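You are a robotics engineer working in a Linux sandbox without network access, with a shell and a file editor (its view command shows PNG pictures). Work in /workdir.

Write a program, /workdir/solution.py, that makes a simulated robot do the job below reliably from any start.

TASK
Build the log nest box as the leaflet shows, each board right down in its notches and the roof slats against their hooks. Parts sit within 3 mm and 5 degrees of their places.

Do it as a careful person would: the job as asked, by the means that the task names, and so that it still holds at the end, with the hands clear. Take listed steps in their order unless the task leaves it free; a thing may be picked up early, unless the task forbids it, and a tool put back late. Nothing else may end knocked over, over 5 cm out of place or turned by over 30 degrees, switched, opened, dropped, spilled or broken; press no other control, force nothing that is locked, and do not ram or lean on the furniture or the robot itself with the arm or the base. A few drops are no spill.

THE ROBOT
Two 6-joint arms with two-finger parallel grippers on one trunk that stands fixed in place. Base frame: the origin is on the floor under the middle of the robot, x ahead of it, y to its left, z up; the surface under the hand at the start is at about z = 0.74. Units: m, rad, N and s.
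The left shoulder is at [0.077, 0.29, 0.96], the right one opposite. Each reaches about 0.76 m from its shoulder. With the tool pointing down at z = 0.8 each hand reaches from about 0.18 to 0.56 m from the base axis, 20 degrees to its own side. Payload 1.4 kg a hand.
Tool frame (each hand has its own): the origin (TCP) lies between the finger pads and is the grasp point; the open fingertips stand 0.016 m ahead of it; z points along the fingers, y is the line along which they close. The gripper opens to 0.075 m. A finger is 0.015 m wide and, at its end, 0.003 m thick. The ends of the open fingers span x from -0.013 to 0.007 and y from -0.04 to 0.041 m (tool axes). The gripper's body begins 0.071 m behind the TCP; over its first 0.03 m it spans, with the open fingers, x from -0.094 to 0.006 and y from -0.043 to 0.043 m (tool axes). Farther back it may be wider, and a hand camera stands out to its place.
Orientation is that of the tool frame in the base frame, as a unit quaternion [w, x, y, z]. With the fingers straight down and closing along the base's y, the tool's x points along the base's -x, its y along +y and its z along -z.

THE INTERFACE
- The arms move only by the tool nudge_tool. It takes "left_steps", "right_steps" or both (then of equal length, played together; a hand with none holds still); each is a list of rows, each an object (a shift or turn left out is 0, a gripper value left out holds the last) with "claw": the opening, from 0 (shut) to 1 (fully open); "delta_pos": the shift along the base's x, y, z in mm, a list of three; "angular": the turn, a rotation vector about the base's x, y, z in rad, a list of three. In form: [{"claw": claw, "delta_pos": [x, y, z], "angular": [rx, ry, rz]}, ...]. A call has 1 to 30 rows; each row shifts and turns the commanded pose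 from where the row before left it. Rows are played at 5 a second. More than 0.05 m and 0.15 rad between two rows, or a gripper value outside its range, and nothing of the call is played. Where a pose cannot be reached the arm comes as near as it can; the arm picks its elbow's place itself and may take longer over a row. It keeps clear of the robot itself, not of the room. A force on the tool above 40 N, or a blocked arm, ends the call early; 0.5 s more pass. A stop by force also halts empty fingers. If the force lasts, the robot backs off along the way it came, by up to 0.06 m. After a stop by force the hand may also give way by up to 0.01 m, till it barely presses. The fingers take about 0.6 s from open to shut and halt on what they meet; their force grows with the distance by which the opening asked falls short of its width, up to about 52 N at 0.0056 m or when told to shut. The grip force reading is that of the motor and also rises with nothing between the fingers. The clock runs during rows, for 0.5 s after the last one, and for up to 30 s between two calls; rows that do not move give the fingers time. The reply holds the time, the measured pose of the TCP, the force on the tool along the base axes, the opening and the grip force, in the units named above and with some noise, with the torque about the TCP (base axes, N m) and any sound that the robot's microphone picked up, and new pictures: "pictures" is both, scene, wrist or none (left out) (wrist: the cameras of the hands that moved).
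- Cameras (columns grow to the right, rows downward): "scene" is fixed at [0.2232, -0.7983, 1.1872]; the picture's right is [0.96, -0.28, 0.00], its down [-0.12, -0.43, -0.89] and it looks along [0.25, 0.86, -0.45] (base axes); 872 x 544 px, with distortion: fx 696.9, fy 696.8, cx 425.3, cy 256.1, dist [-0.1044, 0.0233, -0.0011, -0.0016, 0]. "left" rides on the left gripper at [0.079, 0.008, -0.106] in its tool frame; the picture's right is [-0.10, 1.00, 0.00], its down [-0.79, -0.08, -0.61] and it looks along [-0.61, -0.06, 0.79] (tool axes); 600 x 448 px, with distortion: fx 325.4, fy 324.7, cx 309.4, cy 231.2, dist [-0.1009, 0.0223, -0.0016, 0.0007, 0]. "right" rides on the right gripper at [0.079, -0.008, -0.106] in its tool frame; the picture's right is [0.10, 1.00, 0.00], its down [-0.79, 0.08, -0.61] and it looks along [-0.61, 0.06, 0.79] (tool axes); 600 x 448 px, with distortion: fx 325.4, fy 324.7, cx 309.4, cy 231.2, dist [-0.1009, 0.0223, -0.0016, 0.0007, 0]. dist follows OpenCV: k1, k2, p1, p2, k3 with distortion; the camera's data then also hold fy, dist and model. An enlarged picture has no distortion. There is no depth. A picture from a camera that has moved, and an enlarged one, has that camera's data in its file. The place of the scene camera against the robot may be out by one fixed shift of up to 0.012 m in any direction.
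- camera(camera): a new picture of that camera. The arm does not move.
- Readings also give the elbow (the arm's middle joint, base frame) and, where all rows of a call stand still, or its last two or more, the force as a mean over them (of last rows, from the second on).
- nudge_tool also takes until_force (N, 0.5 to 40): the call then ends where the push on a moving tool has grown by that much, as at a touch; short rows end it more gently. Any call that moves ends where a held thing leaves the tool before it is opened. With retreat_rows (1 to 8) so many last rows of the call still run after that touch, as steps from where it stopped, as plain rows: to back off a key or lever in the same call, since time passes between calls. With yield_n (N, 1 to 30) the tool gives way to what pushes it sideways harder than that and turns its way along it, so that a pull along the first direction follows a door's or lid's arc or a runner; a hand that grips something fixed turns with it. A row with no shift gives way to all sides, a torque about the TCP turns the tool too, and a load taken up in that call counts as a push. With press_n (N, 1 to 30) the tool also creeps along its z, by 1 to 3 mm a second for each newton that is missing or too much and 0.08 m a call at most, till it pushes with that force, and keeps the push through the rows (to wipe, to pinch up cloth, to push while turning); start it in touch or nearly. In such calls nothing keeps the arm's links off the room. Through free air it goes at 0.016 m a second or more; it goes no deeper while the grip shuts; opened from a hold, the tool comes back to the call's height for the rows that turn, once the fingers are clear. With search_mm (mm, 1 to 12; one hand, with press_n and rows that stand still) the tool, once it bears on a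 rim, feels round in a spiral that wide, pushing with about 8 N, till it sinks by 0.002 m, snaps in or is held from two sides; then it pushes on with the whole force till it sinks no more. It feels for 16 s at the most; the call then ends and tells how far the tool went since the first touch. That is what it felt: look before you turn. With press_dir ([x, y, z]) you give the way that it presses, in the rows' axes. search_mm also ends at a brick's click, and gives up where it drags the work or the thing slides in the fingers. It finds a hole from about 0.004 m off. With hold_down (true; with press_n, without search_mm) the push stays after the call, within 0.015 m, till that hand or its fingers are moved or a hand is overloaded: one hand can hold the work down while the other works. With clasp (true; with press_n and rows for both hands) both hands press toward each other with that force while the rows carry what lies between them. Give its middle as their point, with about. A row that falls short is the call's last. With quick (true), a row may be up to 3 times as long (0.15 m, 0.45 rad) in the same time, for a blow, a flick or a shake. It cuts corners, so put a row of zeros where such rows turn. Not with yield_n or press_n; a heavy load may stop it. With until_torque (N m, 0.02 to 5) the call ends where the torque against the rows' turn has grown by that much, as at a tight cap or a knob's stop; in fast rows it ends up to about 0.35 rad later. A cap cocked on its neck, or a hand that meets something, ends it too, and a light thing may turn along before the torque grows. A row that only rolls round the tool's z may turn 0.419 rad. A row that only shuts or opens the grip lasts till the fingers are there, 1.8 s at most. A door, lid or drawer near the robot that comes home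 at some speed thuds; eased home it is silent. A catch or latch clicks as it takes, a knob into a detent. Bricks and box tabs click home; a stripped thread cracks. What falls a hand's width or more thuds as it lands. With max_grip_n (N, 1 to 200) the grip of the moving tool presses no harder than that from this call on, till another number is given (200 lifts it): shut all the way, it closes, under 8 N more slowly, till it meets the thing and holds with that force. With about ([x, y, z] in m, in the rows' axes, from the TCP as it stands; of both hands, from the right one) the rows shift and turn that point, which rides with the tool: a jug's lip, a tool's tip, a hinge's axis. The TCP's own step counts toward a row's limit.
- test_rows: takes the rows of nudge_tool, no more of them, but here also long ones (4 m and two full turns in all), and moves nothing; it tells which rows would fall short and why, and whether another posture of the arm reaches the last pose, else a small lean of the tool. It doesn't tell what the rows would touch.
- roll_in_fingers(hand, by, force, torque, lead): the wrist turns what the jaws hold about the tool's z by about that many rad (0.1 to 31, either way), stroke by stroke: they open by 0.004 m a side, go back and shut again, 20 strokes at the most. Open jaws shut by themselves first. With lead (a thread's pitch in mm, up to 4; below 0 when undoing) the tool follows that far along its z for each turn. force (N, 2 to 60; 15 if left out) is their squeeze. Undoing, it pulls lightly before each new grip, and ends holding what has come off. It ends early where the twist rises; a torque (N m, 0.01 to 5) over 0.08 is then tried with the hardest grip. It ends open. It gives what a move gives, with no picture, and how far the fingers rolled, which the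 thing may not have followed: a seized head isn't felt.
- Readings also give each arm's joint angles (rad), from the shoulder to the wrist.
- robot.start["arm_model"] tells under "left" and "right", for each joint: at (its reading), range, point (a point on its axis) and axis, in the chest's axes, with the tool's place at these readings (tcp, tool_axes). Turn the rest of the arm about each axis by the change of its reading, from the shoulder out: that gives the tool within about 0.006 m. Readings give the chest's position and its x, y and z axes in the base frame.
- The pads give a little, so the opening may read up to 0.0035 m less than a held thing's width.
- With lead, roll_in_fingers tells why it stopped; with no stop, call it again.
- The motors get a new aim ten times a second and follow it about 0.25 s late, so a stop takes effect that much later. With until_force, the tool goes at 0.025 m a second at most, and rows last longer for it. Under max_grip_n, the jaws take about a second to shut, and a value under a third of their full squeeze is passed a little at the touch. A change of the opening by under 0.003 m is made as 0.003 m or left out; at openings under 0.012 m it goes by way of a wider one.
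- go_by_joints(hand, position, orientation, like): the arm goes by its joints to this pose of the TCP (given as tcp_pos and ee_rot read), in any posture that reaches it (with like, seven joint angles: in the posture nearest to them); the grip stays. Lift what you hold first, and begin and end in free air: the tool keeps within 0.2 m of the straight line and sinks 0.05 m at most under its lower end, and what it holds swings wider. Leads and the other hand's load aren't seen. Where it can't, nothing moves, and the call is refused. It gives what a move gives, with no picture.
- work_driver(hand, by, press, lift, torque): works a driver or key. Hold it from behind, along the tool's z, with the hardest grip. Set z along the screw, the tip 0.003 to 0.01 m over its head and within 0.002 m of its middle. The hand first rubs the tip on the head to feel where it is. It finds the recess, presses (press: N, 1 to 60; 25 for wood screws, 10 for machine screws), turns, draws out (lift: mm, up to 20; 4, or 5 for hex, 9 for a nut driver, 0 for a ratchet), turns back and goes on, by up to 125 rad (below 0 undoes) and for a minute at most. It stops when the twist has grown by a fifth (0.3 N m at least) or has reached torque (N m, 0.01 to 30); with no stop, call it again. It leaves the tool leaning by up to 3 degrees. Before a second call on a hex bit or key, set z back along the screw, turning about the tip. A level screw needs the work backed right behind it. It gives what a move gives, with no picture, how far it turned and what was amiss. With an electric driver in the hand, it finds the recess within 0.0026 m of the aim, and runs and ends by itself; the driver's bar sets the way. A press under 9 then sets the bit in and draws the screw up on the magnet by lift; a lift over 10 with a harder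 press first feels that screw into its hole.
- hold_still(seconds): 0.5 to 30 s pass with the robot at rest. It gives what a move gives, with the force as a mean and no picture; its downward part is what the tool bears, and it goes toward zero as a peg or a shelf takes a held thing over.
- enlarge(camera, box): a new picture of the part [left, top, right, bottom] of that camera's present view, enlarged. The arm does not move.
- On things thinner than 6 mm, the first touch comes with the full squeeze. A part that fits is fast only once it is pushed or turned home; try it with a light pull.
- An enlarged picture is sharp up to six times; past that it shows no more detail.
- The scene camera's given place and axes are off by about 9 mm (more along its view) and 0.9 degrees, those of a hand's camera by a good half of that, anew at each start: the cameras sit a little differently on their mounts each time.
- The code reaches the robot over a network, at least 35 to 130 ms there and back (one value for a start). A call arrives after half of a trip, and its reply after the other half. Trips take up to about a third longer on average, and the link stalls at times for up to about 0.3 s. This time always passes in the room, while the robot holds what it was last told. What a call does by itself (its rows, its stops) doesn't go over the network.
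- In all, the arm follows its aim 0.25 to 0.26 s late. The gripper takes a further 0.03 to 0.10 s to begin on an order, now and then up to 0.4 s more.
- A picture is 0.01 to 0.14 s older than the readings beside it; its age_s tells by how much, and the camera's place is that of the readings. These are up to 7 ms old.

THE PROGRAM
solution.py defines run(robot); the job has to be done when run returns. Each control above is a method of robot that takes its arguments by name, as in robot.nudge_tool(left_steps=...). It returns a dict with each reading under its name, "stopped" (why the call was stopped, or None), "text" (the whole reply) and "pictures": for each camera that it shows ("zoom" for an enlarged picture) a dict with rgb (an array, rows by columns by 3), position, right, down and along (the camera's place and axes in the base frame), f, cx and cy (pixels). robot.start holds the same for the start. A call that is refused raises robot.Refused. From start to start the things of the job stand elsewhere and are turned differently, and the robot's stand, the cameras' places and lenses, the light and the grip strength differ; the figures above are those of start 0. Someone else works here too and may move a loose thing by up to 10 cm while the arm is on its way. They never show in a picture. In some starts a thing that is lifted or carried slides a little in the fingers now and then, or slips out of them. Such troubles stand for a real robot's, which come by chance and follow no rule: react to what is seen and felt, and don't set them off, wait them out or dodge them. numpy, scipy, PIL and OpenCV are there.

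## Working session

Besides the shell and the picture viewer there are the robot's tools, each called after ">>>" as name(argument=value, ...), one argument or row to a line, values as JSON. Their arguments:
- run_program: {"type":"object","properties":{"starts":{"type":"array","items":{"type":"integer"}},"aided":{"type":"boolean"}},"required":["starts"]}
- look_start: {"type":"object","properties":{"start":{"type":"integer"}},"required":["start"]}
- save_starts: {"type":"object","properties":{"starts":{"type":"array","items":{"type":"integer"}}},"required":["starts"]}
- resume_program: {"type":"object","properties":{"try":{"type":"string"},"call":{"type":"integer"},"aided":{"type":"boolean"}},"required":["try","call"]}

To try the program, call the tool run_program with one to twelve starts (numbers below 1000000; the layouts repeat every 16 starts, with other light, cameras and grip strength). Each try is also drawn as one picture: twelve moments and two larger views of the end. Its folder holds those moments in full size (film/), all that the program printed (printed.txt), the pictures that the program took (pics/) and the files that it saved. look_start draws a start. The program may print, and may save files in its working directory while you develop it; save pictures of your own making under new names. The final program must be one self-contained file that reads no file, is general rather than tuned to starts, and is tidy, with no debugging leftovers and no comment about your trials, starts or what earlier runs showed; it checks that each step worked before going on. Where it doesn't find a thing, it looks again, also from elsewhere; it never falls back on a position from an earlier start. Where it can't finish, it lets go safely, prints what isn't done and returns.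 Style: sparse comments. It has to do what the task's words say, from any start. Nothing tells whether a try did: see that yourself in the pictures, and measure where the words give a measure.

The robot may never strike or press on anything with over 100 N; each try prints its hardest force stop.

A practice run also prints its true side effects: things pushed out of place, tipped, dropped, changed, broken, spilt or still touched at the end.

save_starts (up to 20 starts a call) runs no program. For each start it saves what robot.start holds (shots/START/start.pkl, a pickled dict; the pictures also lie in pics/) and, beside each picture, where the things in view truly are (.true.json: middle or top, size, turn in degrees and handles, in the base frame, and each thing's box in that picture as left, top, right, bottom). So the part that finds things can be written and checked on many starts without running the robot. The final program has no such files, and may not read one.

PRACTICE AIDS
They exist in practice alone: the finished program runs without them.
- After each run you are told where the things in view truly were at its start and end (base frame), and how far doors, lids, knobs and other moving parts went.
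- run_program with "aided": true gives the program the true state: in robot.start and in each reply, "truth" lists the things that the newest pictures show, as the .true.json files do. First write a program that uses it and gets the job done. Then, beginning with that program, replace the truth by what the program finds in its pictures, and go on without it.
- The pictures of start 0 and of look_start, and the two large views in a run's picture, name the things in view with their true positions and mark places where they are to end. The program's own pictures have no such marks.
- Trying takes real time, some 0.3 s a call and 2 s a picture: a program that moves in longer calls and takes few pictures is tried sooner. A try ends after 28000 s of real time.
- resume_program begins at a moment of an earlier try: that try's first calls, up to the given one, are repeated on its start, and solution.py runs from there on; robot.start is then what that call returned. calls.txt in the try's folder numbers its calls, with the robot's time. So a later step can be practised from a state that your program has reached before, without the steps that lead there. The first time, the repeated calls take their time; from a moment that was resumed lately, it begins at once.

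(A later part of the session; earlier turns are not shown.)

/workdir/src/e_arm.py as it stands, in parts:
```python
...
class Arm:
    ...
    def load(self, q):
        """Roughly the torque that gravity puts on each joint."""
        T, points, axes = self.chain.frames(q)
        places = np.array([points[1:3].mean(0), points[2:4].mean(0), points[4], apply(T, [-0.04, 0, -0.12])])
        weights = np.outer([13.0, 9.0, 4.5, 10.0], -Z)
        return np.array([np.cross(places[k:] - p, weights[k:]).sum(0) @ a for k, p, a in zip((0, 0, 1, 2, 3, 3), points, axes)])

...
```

```bash
cd /workdir && cat src/e_arm.py; cat tmp/ep.py; cat tmp/t90.py; cat tmp/mk_drops.py; cat tmp/exp20.py; cat tmp/hooks.py
```

```text
# ---------------------------------------------------------------- one arm

class Slipped(Exception):
    """A step did not go as planned; the scene has to be looked at again."""


class Arm:
    """Moves one hand to true poses. Its errors: joint offsets, sag per N m, backlash, the base's place, and the rest."""
    OFFSET, SAG, LASH, BASE, REST = slice(0, 6), slice(6, 12), slice(12, 18), slice(18, 24), slice(24, 30)
    USUAL = 1e-3 * np.ravel([[0, 0, 0, 55, 0, 0], [0, 0.8, 1, 12, 4, 0], [-2, 0, 0, 0, -1, 0], [15, 0, -2, 0, -7, 0], [0] * 6])
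    SPREAD = 1e-3 * np.ravel([[20, 15, 15, 35, 50, 50], [0, 1, 1.5, 6, 5, 0], [1.5, 0, 0, 0, 1, 1], [7, 7, 6, 6, 6, 0],
                              [1.2, 1.2, 1.2, 5, 5, 5]])
    parent = None

    def __init__(self, robot, side, belief):
        start = robot.start
        self.robot, self.side, self.belief = robot, side, belief
        self.sign = 1 if side == "left" else -1
        self.chain = Chain(start["arm_model"][side], start["chest position"])
        self.errors, self.lash, self.trim = self.USUAL.copy(), np.zeros(6), np.zeros(6)
        self.held, self.width, self.mat, self.setbacks, self.adrift = None, 0.0, (None, 0), [], False
        self.read = self.command = self.reading(start)
        self.q, self.gap, self.T = self.chain.inverse(self.read), start[side + "_finger_gap"], self.truly(self.read)
        self.mount = inv(self.read) @ camera_pose(start["pictures"][side])
        belief.add(self, np.diag(self.SPREAD ** 2))
        self.camera = belief.add(Body(None, self.T @ self.mount, self), scatter((3, 3, 7), 0.35, self.mount))
        first = View(start["pictures"][side], self.camera)
        self.lens = first.f, first.centre, first.size

    def reading(self, reply):
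        return pose(reply[self.side + "_tcp_pos"], Rotation.from_quat(np.roll(reply[self.side + "_ee_rot"], -1)).as_matrix())

    def load(self, q):
        """Roughly the torque that gravity puts on each joint."""
        T, points, axes = self.chain.frames(q)
        places = np.array([points[1:3].mean(0), points[2:4].mean(0), points[4], apply(T, [-0.04, 0, -0.12])])
        weights = np.outer([13.0, 9.0, 4.5, 10.0], -Z)
        return np.array([np.cross(places[k:] - p, weights[k:]).sum(0) @ a for k, p, a in zip((0, 0, 1, 2, 3, 3), points, axes)])

    def bent(self, q):
        return q + self.errors[self.OFFSET] + self.errors[self.SAG] * self.load(q) + self.errors[self.LASH] * self.lash

    def truly(self, read):
        q = self.chain.inverse(read)
        T = nudged(read, difference(self.chain.forward(self.bent(q)), self.chain.forward(q)))
        return nudged(T, carry(T[:3, 3] - self.chain.point[0]) @ self.errors[self.BASE] + self.errors[self.REST])

    def aim(self, T):
        """What the readings say when the tool is truly at T."""
        read = T
        for _ in range(3):
            read = nudged(read, difference(T, self.truly(read)))
        return read

    def joints_for(self, T):
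        """Roughly the joint readings at any array of true poses, and the reach that each leaves to spare."""
        q, reach = self.chain.solve(pose(-self.errors[self.BASE][:3]) @ T)
        return q - self.bent(self.q) + self.q, reach

    def poses_for(self, q):
        return pose(self.errors[self.BASE][:3]) @ self.chain.forward(q + self.bent(self.q) - self.q)

    def slack(self, T, spare=0.012):
        """How far true poses stay from the joints' ends, from the shoulder, and from a straight elbow."""
        q, reach = self.joints_for(T)
        out = np.linalg.norm((T @ np.r_[self.chain.wrist_in_tool, 1])[..., :2] - self.chain.point[0, :2], axis=-1)
        # The robot limits the joints by their readings; their stops limit the true angles.
        error = self.bent(self.q) - self.q
        low, high = self.chain.low + np.maximum(0.02 - error, 0), self.chain.high - np.maximum(0.02 + error, 0)
        return np.min([reach - spare, out - 0.17, 0.2 * np.minimum(q - low, high - q).min(-1)], 0)

    def reluctance(self, T):
        """A cost for tool poses like those at which something has gone wrong before."""
        gaps = [np.linalg.norm((T - bad)[..., :3, :] * [4, 4, 4, 70], axis=(-2, -1)) for bad in self.setbacks]
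        return sum(5 * np.exp(-gap ** 2 / 2) for gap in gaps)

    @property
    def hand(self):
        return Body(make_hand(round(self.gap / MM)), self.T)

    def bodies(self, T):
        """The hand and the forearm with the tool at T."""
        return [Body(self.hand.shape, T)] + [Body(LIMB, pose(p)) for p in self.chain.forearm(T[None])[:, 0]]

    def levers(self):
        T, points, axes = self.chain.frames(self.bent(self.q))
        J = np.c_[np.cross(axes, T[:3, 3] - points), axes].T
        return np.c_[J, J * self.load(self.q), J * self.lash, carry(T[:3, 3] - points[0]), np.eye(6)]

    def correct(self, d):
        self.errors += d

    def refresh(self):
        self.T = self.truly(self.read)

    def sense(self, read):
        """Takes a new reading; the part of the error that no joint explains fades with the way gone."""
        d, q = difference(read, self.read), self.chain.inverse(read)
        keep = np.ones(30)
        keep[self.REST] = math.exp(-norm(d[:3]) / 0.2 - norm(d[3:]))
        self.errors *= keep
        self.belief.blur(self, np.diag(self.SPREAD ** 2 * (1 - keep ** 2)), keep)
        self.lash = np.clip(self.lash + (q - self.q) / 0.004, -1, 1)
        self.read, self.q = read, q
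        self.belief.refresh()

    def flex(self, mm, degrees):
        """Allows for bending that the readings don't show."""
        self.belief.blur(self, block_diag(np.zeros((24, 24)), scatter(mm, degrees)))

    def view(self, spot=None):
        """A new picture of all that the camera sees, or of what is around a spot."""
        f, centre, size = self.lens
        box = np.array([[0, 0], size])
        if spot is not None:
            ray = apply(inv(self.camera.T), spot)
            half = min(0.125 * f / ray[2], size[1] / 2)
            box = np.clip(centre + f * ray[:2] / ray[2], half, size - half) + [[-half], [half]]
        picture = self.robot.enlarge(camera=self.side, box=box.astype(int).ravel().tolist())["pictures"]["zoom"]
        self.sense(camera_pose(picture) @ inv(self.mount))
        view = View(picture, self.camera, self.hand.shape)
        self.mat = view.balance(*self.mat)
        return view

    def play(self, poses, gap=None, **options):
        """Runs through commanded poses, a row each. Returns why it stopped early, if it did."""
        for first in range(0, len(poses), 30):
            rows, command = [], self.command
            for T in poses[first:first + 30]:
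                d, command = difference(T, command), T
                rows.append({"delta_pos": (d[:3] / MM).tolist(), "angular": d[3:].tolist()})
                if gap is not None:
                    rows[-1]["claw"] = min(gap / 0.075, 1.0)
            reply = self.robot.nudge_tool(**{self.side + "_steps": rows}, **options)
            self.command, self.gap = command, reply[self.side + "_finger_gap"]
            self.sense(self.reading(reply))
            if reply["stopped"] or "out of reach" in reply["text"]:
                self.command, self.adrift = self.read, not reply["stopped"]
                return reply["stopped"] or "out of reach"
        return None

    def anchor(self):
        """After a row has fallen short, the robot's own aim is not known; this sets it anew."""
        if not self.adrift and norm((self.command - self.read)[:3, 3]) < 0.045:
            return
        goal = self.chain.feasible(self.read)
        quaternion, like = np.roll(Rotation.from_matrix(goal[:3, :3]).as_quat(), 1), np.insert(self.q, 2, 0)
        with contextlib.suppress(self.robot.Refused):
            reply = self.robot.go_by_joints(hand=self.side, position=goal[:3, 3].tolist(),
                                            orientation=quaternion.tolist(), like=like.tolist())
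            self.sense(self.reading(reply))
            self.command, self.adrift = self.read if reply["stopped"] else goal, False

    def rows(self, joints, step):
        """Commanded poses along straight legs in joint space, easing in and out of the whole way."""
        joints = np.array(joints)
        fine = np.vstack([np.linspace(a, b, 8, endpoint=False) for a, b in zip(joints, joints[1:])] + [joints[-1]])
        poses = self.chain.forward(fine)
        moves = np.array([difference(b, a) for a, b in zip(poses, poses[1:])])
        way = np.cumsum(np.maximum(np.linalg.norm(moves[:, :3], axis=1) / step, np.linalg.norm(moves[:, 3:], axis=1) / 0.13))
        count = int(way[-1] + 1.7)
        sizes = np.minimum(1.0, 0.55 * (1 + np.minimum(np.arange(count), np.arange(count)[::-1])))
        sizes = sizes if sizes.sum() >= way[-1] else np.r_[sizes[:1], 1.0, sizes[1:]]
        marks = np.cumsum(sizes) / sizes.sum() * way[-1]
        return self.chain.forward(np.transpose([np.interp(marks, np.r_[0, way], column) for column in fine.T]))

    def move(self, *stations, step=0.04, gap=None):
        """Goes through true poses by the joints."""
        self.trim = np.zeros(6)
        self.anchor()
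        joints = self.chain.limited(np.array([self.command] + [self.aim(T) for T in stations]))
        return self.play(self.rows(joints, step), gap)

    def glide(self, *stations, step=0.012, gap=None, **options):
        """Goes through true poses in straight lines."""
        self.anchor()
        poses = [self.command]
        for T in stations:
            goal = nudged(self.aim(T), self.trim)
            d = difference(goal, poses[-1])
            poses += between(poses[-1], goal, 1 + int(max(norm(d[:3]), 0.25 * norm(d[3:])) / step))
        if DEBUG: norm(self.chain.feasible(poses[-1]) - poses[-1]) > 0.002 and DEBUG('  CLIPPED', difference(self.chain.feasible(poses[-1]), poses[-1]) / np.repeat([MM, DEG], 3))
        return self.play(self.chain.feasible(np.array(poses[1:])), gap, **options)

    def miss(self, T):
        d = difference(T, self.T)
        return norm(d[:3] * [1, 1, 0.4]) + 0.04 * norm(d[3:])

    def allow_for_lag(self, gain=1.0, axes=(0, 1, 2, 3, 4, 5)):
        """Lets later glides make up for how far friction and weight now keep the tool from its command."""
        self.trim[list(axes)] = np.clip(gain * difference(self.command, self.read), -0.012, 0.012)[list(axes)]

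    def line_up(self, T, heights):
        """Comes down toward a true pose by these heights, until the tool is on the line that leads there."""
        for height in heights:
            self.allow_for_lag()
            self.glide(raised(T, height * MM))
            d = difference(T, self.T)
            aside = np.cross(d[:3], (raised(T, 1.0) - T)[:3, 3])
            if DEBUG: DEBUG('  line', height, d[:3] @ (T @ self.held.local)[:3, :3] / MM, d[3:] / DEG)
            if math.hypot(norm(aside), 0.05 * d[5]) < 0.0007:
                break
        self.allow_for_lag(0.9)

    def grip(self, gap, **options):
        return self.play([self.command], gap, **options)
"""episode(run, n, hook): replays one step from a snapshot with the present src"""
exec(open('/workdir/tmp/st.py').read())
load=functools.lru_cache(None)(load)
def states(run): return sorted(int(f.split('_')[-1][:-4]) for f in glob.glob(f'/workdir/runs/{run}/state_*'))
find_route=lambda arm,goal,*a:[goal]
plain_view,plain_look=Arm.view,Bench.look
def episode(run,n,hook,J=None):
    d,start,calls=load(run); J=J or state(run,n); at=[n]; f=Fake(start); last=[None]
    def kind(i):
        if i>=len(calls): raise EOFError
        c=calls[i]
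        if c[0]=='enlarge': return 'look'
        rows=next(v for k,v in c[1].items() if 'steps' in k)
        return 'grip' if len(rows)==1 and 'claw' in rows[0] and norm(rows[0]['delta_pos'])<1e-6 else 'move'
    def advance():
        c=calls[at[0]]; arm=J.arms['right_steps' in c[1]]; arm.gap=c[2][arm.side+'_finger_gap']; arm.sense(arm.reading(c[2])); arm.command=arm.read; at[0]+=1
    def play(s,poses,gap=None,**k):
        while kind(at[0])=='move': advance()
    def grip(s,gap,**k):
        play(s,[])
        if kind(at[0])!='grip': raise EOFError
        advance()
    def view(s,spot=None):
        play(s,[])
        if kind(at[0])!='look' or calls[at[0]][1]['camera']!=s.side: raise EOFError
        s.robot=f; f.pic=picture(d,calls,at[0]); at[0]+=1; last[0]=plain_view(s); return last[0]
    def look(arm,*a,**k):
        r=Bench.look(J.bench,arm,*a,**k); hook(J,arm,last[0],at[0],calls[at[0]-1][2].get('truth')); return r
    def watch(arm,*a,**k):
        r=Bench.watch(J.bench,arm,*a,**k); hook(J,arm,last[0],at[0],calls[at[0]-1][2].get('truth')); return r
    Arm.play,Arm.grip,Arm.view,J.look,J.bench.watch=play,grip,view,look,watch
    try: J.step()
    except EOFError: return 'diverged at %d'%at[0]
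    except Slipped as e: return str(e)
def centre(p): return apply(p.T,(p.shape.low+p.shape.high)/2)
def error(J,p,truth):
    fl=[np.array(t['centre']) for t in truth if 'floor' in t['name']]; c=[np.array(t['centre']) for t in truth if p.shape.name in t['name']]
    if not fl or not c or not J.floor: return None
    e=min((centre(p)-centre(J.floor)-(k-fl[0]) for k in c),key=norm)
    return e if norm(e)<.012 else None
exec(open('/workdir/tmp/ep.py').read())
run='039_start82'; d,start,calls=load(run); J=state(run,499); f=Fake(start); DEBUG=show; VERBOSE=True; ims=[]
for i in range(499,515):
    c=calls[i]
    if c[0]=='enlarge':
        arm=J.arms[c[1]['camera']=='right']; arm.robot=f; f.pic=picture(d,calls,i); print('---',i+1)
        last=[]
        def view(s,spot=None): last.append(plain_view(s)); return last[-1]
        Arm.view=view
        J.bench.look(arm,search=True); v=last[-1]
        for p in J.bench.parts:
            if p.shape is SLAT and not p.parent:
                o=[b for b in J.bench.surroundings(v) if b is not p]
                show('slat',p.T,p.T[2,2],p.trust,purity(v,[p],o),purity(v,[Body(SLAT, p.T @ shift(z=SLAT.high[2]) @ turn(X * math.pi))],o))
        ims.append(draw(v,J.bench.parts,1))
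    else:
        arm=J.arms['right_steps' in c[1]]; arm.gap=c[2][arm.side+'_finger_gap']; arm.sense(arm.reading(c[2]))
mont(ims,3)
print([t for t in calls[513][2]['truth'] if 'slat' in t['name']])
"""collects, for each drop, the search pictures with the belief before each (without discoveries) and the truth"""
exec(open('/workdir/tmp/ep.py').read())
import re
out=[]
for d in sorted(sum((glob.glob(f'/workdir/runs/{a}*') for a in sys.argv[1:]),[])):
    run=d.split('/')[-1]; L=open(d+'/notes.txt').read().splitlines(); calls=load(run)[2]
    for n,l in [(int(l.split()[0]),l) for l in L if 'slipped out' in l and 'TROUBLE' in l]:
        name=re.search('a (.*) slipped',l).group(1)
        if n not in states(run): continue
        g=max(i for i in range(n) if calls[i][0]=='nudge_tool' and any(r.get('claw')==0 for k,v in calls[i][1].items() if 'steps' in k for r in v) and min(calls[i][2][h+'_finger_gap'] for h in('left','right'))>.004)
        T=lambda cs:[t for c in cs if c[0]=='enlarge' for t in c[2].get('truth',[]) if name in t['name']]
        old=T(calls[:n]); new=sorted(T(calls[n:n+8]),key=lambda t:-min(norm(np.subtract(t['centre'],o['centre'])) for o in old))
        if new: out.append((run,n,name,new[0])); print(run,n,name,new[0]['centre'],new[0]['yaw'],new[0]['tilt'])
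pickle.dump(out,open('/workdir/tmp/drops.pkl','wb'))
# practice only: lets go of some parts in mid-air, to exercise the recovery
class GiveUp(BaseException): pass
DICE = None
_take, _play, _search, _run = Builder.take, Arm.play, Builder.search, run
CHANCE = {BOARD: 0.16, GABLE: 0.35, SLAT: 0.22, RIDGE: 0.5, FLOOR: 0.3}
DROPS, FAILS = [0], [0]
def take(self, hold, part):
    global DICE
    DICE = DICE or np.random.default_rng(int(abs(np.sum(self.robot.start['left_force']) * 1e3 + np.sum(self.robot.start['left_tcp_pos']) * 1e6)))
    hold.arm.doomed = False
    _take(self, hold, part)
    hold.arm.doomed = DICE.random() < CHANCE[part.shape] and DROPS[0] < 5
def play(self, poses, gap=None, **k):
    if self.held and getattr(self, 'doomed', False) and len(poses) > 2:
        self.doomed = False; DROPS[0] += 1
        n = DICE.integers(2, min(9, len(poses)))
        rows, command = [], self.command
        for j, T in enumerate(poses[:n]):
            d, command = difference(T, command), T
            rows.append({"delta_pos": (d[:3] / MM).tolist(), "angular": d[3:].tolist()})
        rows[-1]['claw'] = min((self.width + 0.014) / 0.075, 1)
        reply = self.robot.nudge_tool(**{self.side + "_steps": rows})
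        self.command = command; self.sense(self.reading(reply))
        DEBUG('DROPPED', self.held.shape.name, n, len(poses))
        _play(self, [self.command], 0)
        return 'dropped'
    return _play(self, poses, gap, **k)
def search(self):
    _search(self)
    slots = self.open_slots()
    if slots and (not self.floor or not self.loose(slots[0].shape)):
        FAILS[0] += 1
        if FAILS[0] > 1: raise GiveUp
Builder.take, Arm.play, Builder.search = take, play, search
def run(robot):
    with contextlib.suppress(GiveUp): _run(robot)


import pickle, time, traceback
np.set_printoptions(precision=2, suppress=True, linewidth=170)
NOTES, VERBOSE = [], False


def fmt(T):
    return '(%.1f %.1f %.1f | %.1f tilt %.1f)' % (*(T[:3, 3] * 1000), heading(T) / DEG, math.acos(min(1, abs(T[2, 2]))) / DEG)


def DEBUG(*a):
    NOTES.append(' '.join(str(fmt(x) if isinstance(x, np.ndarray) and x.shape == (4, 4) else '%.2f' % x if isinstance(x, float) else x) for x in a))
    FILE.write('%3d %s\n' % (FIRST + len(CALLS), NOTES[-1])); FILE.flush()


def bare(r):
    return {**r, 'pictures': {k: {a: b for a, b in p.items() if a != 'rgb'} for k, p in r.get('pictures', {}).items()}}


CALLS = []


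class Recorder:
    def __init__(self, robot):
        self.robot, self.start, self.Refused = robot, robot.start, robot.Refused

    def __getattr__(self, name):
        def call(**k):
            t = time.time()
            try:
                r = getattr(self.robot, name)(**k)
            except self.Refused as e:
                CALLS.append((name, k, str(e), time.time() - t)); DEBUG('REFUSED', str(e)[:200])
                raise
            CALLS.append((name, k, bare(r), time.time() - t))
            if name == 'nudge_tool' and 'out of reach' in r['text']: DEBUG('REACH', r['text'].split('out of reach')[1][35:130].split('\n')[0])
            if r.get('stopped'): DEBUG('STOPPED', r['stopped'], r['text'][:200].replace('\n', ' '))
            return r
        return call


import io, base64, zlib
FIRST = 0


globals().update({'SLOT%d' % k: s for k, s in enumerate(SLOTS)})


def named():
    return {k: v for k, v in globals().items() if isinstance(v, (Shape, type, Slot))}


class Packer(pickle.Pickler):
    def persistent_id(self, obj):
        if isinstance(obj, Recorder): return 'robot'
        if isinstance(obj, (Shape, type, Slot)): return next((k for k, v in named().items() if v is obj), None)


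def unpack(text, robot):
    u = pickle.Unpickler(io.BytesIO(zlib.decompress(base64.b64decode(text))))
    u.persistent_load = lambda k: robot if k == 'robot' else globals()[k]
    return u.load()


def snapshot(bench):
    f = io.BytesIO(); Packer(f).dump(bench)
    open('state_%d.txt' % (FIRST + len(CALLS)), 'wb').write(base64.b64encode(zlib.compress(f.getvalue())))


plain_step = Builder.step
Builder.step = lambda self: (snapshot(self.bench), plain_step(self))[1]
inner_run = run
if 'STATE' in globals():
    FIRST = STATE[0]

    def inner_run(robot):
        global Bench
        bench, real = unpack(STATE[1], robot), Bench
        Bench = lambda robot: bench
        builder = Builder(robot)
        Bench = real
        resumed(builder) if "resumed" in globals() else builder.build()
        builder.wind_up()


def run(robot):
    global FILE
    FILE = open('notes.txt', 'w')
    t = time.time()
    try:
        inner_run(Recorder(robot))
    except Exception:
        print(traceback.format_exc()[-900:]); DEBUG(traceback.format_exc())
    finally:
        print('calls %d, real %.0f s, in calls %.0f s' % (len(CALLS), time.time() - t, sum(c[3] for c in CALLS)))
        pickle.dump((robot.start, CALLS), open('log.pkl', 'wb'))
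```

```bash
cd /workdir && cat tmp/st.py; cat tmp/pics.py; cat tmp/ed.py; python - <<'E'
import pickle
for d in pickle.load(open('tmp/drops.pkl','rb')): print(d[0],d[1],d[2],d[3]['centre'],d[3]['yaw'],d[3]['tilt'])
E
```

```text
exec(open('/workdir/tmp/dev.py').read())
import io,base64,zlib
class Recorder: pass
exec(open('/workdir/tmp/hooks.py').read().split('FIRST = 0')[1].split('def snapshot')[0])
def state(run,n):
    st=load(run)[1]
    if 'arm_model' not in st or 'left' not in st['pictures']: st=load('023_start33')[1]
    J=Builder(Fake(st)); J.bench=B=unpack(open(f'/workdir/runs/{run}/state_{n}.txt').read(),None); J.arms,J.belief,J.look=B.arms,B.belief,B.look; return J
_state=state
def state(run,n):
    J=_state(run,n)
    for a in J.arms:
        if not hasattr(a,'lens'): a.lens=(325.,np.array([305,228.]),np.array([600,448]))
    return J
_state2=state
def upgrade(J):
    for a in J.arms: a.adrift=getattr(a,'adrift',False)
    for p in J.bench.parts:
        p.taps=getattr(p,'taps',0)
        if not hasattr(p,'slot'): p.slot=min((s for s in SLOTS if s.shape is p.shape),key=lambda s:norm(misfit(p,s)[0][:3])) if p.fitted else None
    return J
def state(run,n): return upgrade(_state2(run,n))
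"""pics.py NCOL SCALE RUN:CALL ... : raw pictures from several runs"""
exec(open('/workdir/tmp/dev.py').read())
ims=[]
for a in sys.argv[3:]:
    run,i=a.split(':'); d,start,calls=load(run.replace('_','_start')); j=int(i)-1
    while calls[j][0]!='enlarge': j+=1
    im=cv2.resize((255*(picture(d,calls,j)['rgb'][...,::-1]/255.)**.75).astype(np.uint8),None,fx=float(sys.argv[2]),fy=float(sys.argv[2]),interpolation=cv2.INTER_CUBIC)
    cv2.putText(im,run+':'+str(j+1),(5,20),0,.7,(0,0,255),2); ims.append(im)
mont(ims,int(sys.argv[1]))
def sub(f,a,b,n=1):
    f='/workdir/src/'+f; s=open(f).read(); assert s.count(a)>=1,(f,a); open(f,'w').write(s.replace(a,b) if n==0 else s.replace(a,b,n))
def cut(f,a,b,new):
    f='/workdir/src/'+f; s=open(f).read(); i=s.index(a); j=s.index(b,i) if b else len(s); open(f,'w').write(s[:i]+new+s[j:])
039_start82 499 roof slat [0.362, -0.209, 0.757] 88.0 180
039_start93 766 roof slat [0.432, -0.283, 0.757] -123.0 0
039_start99 64 wall board [0.517, 0.056, 0.755] -51.0 96
041_start102 411 roof slat [0.333, -0.175, 0.757] -100.0 0
041_start107 510 roof slat [0.423, -0.287, 0.769] -75.0 90
044_start112 129 wall board [0.287, 0.227, 0.778] -1.0 0
044_start112 171 wall board [0.296, 0.212, 0.778] 4.0 0
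044_start112 183 wall board [0.315, 0.16, 0.768] -17.0 89
044_start113 44 wall board [0.354, 0.094, 0.771] 4.0 19
044_start114 85 wall board [0.4, -0.028, 0.788] 42.0 86
044_start115 61 wall board [0.338, 0.134, 0.764] -15.0 90
044_start115 272 wall board [0.299, 0.164, 0.764] 13.0 90
044_start116 87 floor [0.432, -0.087, 0.767] -125.0 0
044_start116 148 wall board [0.55, 0.123, 0.796] 55.0 86
044_start116 352 wall board [0.524, 0.211, 0.778] -16.0 0
044_start116 417 wall board [0.499, 0.071, 0.769] -12.0 90
044_start116 757 roof slat [0.291, -0.306, 0.757] -97.0 0
044_start117 85 wall board [0.313, 0.191, 0.764] -3.0 90
044_start117 244 wall board [0.408, 0.074, 0.766] 20.0 58
044_start118 47 floor [0.465, -0.025, 0.767] -56.0 0
044_start118 133 wall board [0.545, 0.164, 0.778] -20.0 0
044_start118 179 wall board [0.484, 0.136, 0.768] -38.0 87
044_start118 396 gable [0.46, -0.257, 0.795] 20.0 0
044_start119 112 wall board [0.466, 0.208, 0.764] -3.0 90
044_start119 227 wall board [0.444, 0.17, 0.778] -3.0 0
044_start119 380 gable [0.415, -0.119, 0.756] 20.0 90
044_start119 435 gable [0.36, -0.132, 0.756] 11.0 90
044_start119 513 roof slat [0.32, -0.14, 0.77] 69.0 120
044_start119 595 roof slat [0.411, 0.057, 0.895] 91.0 35
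044_start120 165 wall board [0.392, 0.365, 0.778] -27.0 0
044_start120 430 roof slat [0.481, 0.173, 0.897] -67.0 35
044_start120 581 roof slat [0.415, 0.276, 0.895] -71.0 35
044_start120 639 roof slat [0.396, -0.033, 0.757] -81.0 0
044_start120 703 roof slat [0.401, -0.009, 0.757] -83.0 0
044_start121 287 wall board [0.297, 0.288, 0.778] 6.0 0
044_start121 383 roof slat [0.465, -0.13, 0.757] 96.0 180
044_start122 27 floor [0.427, -0.062, 0.767] 5.0 0
044_start122 145 wall board [0.317, 0.216, 0.764] -1.0 90
044_start122 256 wall board [0.517, 0.241, 0.763] -26.0 94
044_start123 113 wall board [0.422, 0.181, 0.778] -8.0 27
044_start123 201 wall board [0.519, -0.016, 0.771] -30.0 24
044_start123 591 wall board [0.446, 0.114, 0.764] -16.0 90
```

```bash
cd /workdir && cat tmp/dev.py; python tmp/pics.py 4 0.62 044_113:45 044_114:86 044_117:245 044_118:397 044_119:514 044_120:431 044_120:582 044_121:384 044_123:114 044_123:202 044_116:149 044_119:596
```

```text
import glob,pickle,json,time,sys
DEBUG=None;VERBOSE=False
for f in sorted(glob.glob('/workdir/src/[a-y]_*.py')): exec(compile(open(f).read(),f,'exec'))
np.set_printoptions(precision=2,suppress=True,linewidth=170)
def draw(view,bodies,sc=2,wire=False,gamma=.7):
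    im=cv2.resize((255*(view.rgb[...,::-1]/255.)**gamma).astype(np.uint8),None,fx=sc,fy=sc,interpolation=cv2.INTER_CUBIC)
    if not bodies: return im
    e=Edges(view,list(bodies))
    if len(e.owner):
        px=view.project(e.points())[0]
        e.match(3); m,b=e.residuals(1.0)
        for p,bb in zip(px,b):
            cv2.circle(im,tuple(np.round(((p+.5)*sc-.5)*16).astype(int)),int(1.1*16),(0,255,0) if bb>.3 else (255,0,255),-1,cv2.LINE_AA,4)
    for b in bodies if wire else []:
        px,d=view.project(apply(b.T,b.shape.edges))
        for (a,c),dd in zip(px,d):
            if dd.min()>.01: cv2.line(im,tuple(np.round(((a+.5)*sc-.5)*16).astype(int)),tuple(np.round(((c+.5)*sc-.5)*16).astype(int)),(255,255,0),1,cv2.LINE_AA,4)
    return im
def mont(ims,nc,out='/workdir/tmp/a.png',maxw=1800):
    h=max(i.shape[0] for i in ims); w=max(i.shape[1] for i in ims); nr=(len(ims)+nc-1)//nc
    M=np.zeros((nr*h,nc*w,3),np.uint8)
    for k,i in enumerate(ims): M[k//nc*h:k//nc*h+i.shape[0],k%nc*w:k%nc*w+i.shape[1]]=i
    if M.shape[1]>maxw: M=cv2.resize(M,None,fx=maxw/M.shape[1],fy=maxw/M.shape[1],interpolation=cv2.INTER_AREA)
    cv2.imwrite(out,M)
def tcp(r,h):
    e=r[h+'_ee_rot']; return pose(r[h+'_tcp_pos'],Rotation.from_quat([*e[1:],e[0]]).as_matrix())
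def fmt(T): return '(%.1f %.1f %.1f | %.1f tilt %.1f)'%(*(T[:3,3]*1000),heading(T)/DEG,math.acos(min(1,abs(T[2,2])))/DEG)
def show(*a): print(*[fmt(x) if isinstance(x,np.ndarray) and x.shape==(4,4) else '%.2f'%x if isinstance(x,float) else x for x in a])
def load(run):
    d=f'/workdir/runs/{run}'; start,calls=pickle.load(open(d+'/log.pkl','rb'))
    return d,start,calls
def picture(d,calls,i):
    p=dict(calls[i][2]['pictures']['zoom']); p['rgb']=cv2.imread(sorted(glob.glob(d+'/pics/*_zoom.png') or glob.glob(d.replace('runs','keep')+'/*_zoom.png'),key=lambda f:int(f.split('/')[-1].split('_')[0]))[sum(c[0]=='enlarge' for c in calls[:i])])[...,::-1].copy(); return p
class Fake:
    Refused=ValueError
    def __init__(s,start): s.start=start
    def enlarge(s,**k): return {'pictures':{'zoom':s.pic}}
class Replay:
    """plays back a run's replies, whatever is asked"""
    Refused=ValueError
    def __init__(s,run): s.d,s.start,s.calls=load(run); s.i=0
    def __getattr__(s,name):
        def call(**k):
            if s.i>=len(s.calls): raise EOFError
            c=s.calls[s.i]; assert c[0]==name,(s.i,c[0],name)
            r=dict(c[2])
            if name=='enlarge': r['pictures']={'zoom':picture(s.d,s.calls,s.i)}
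            s.i+=1; return r
        return call
```

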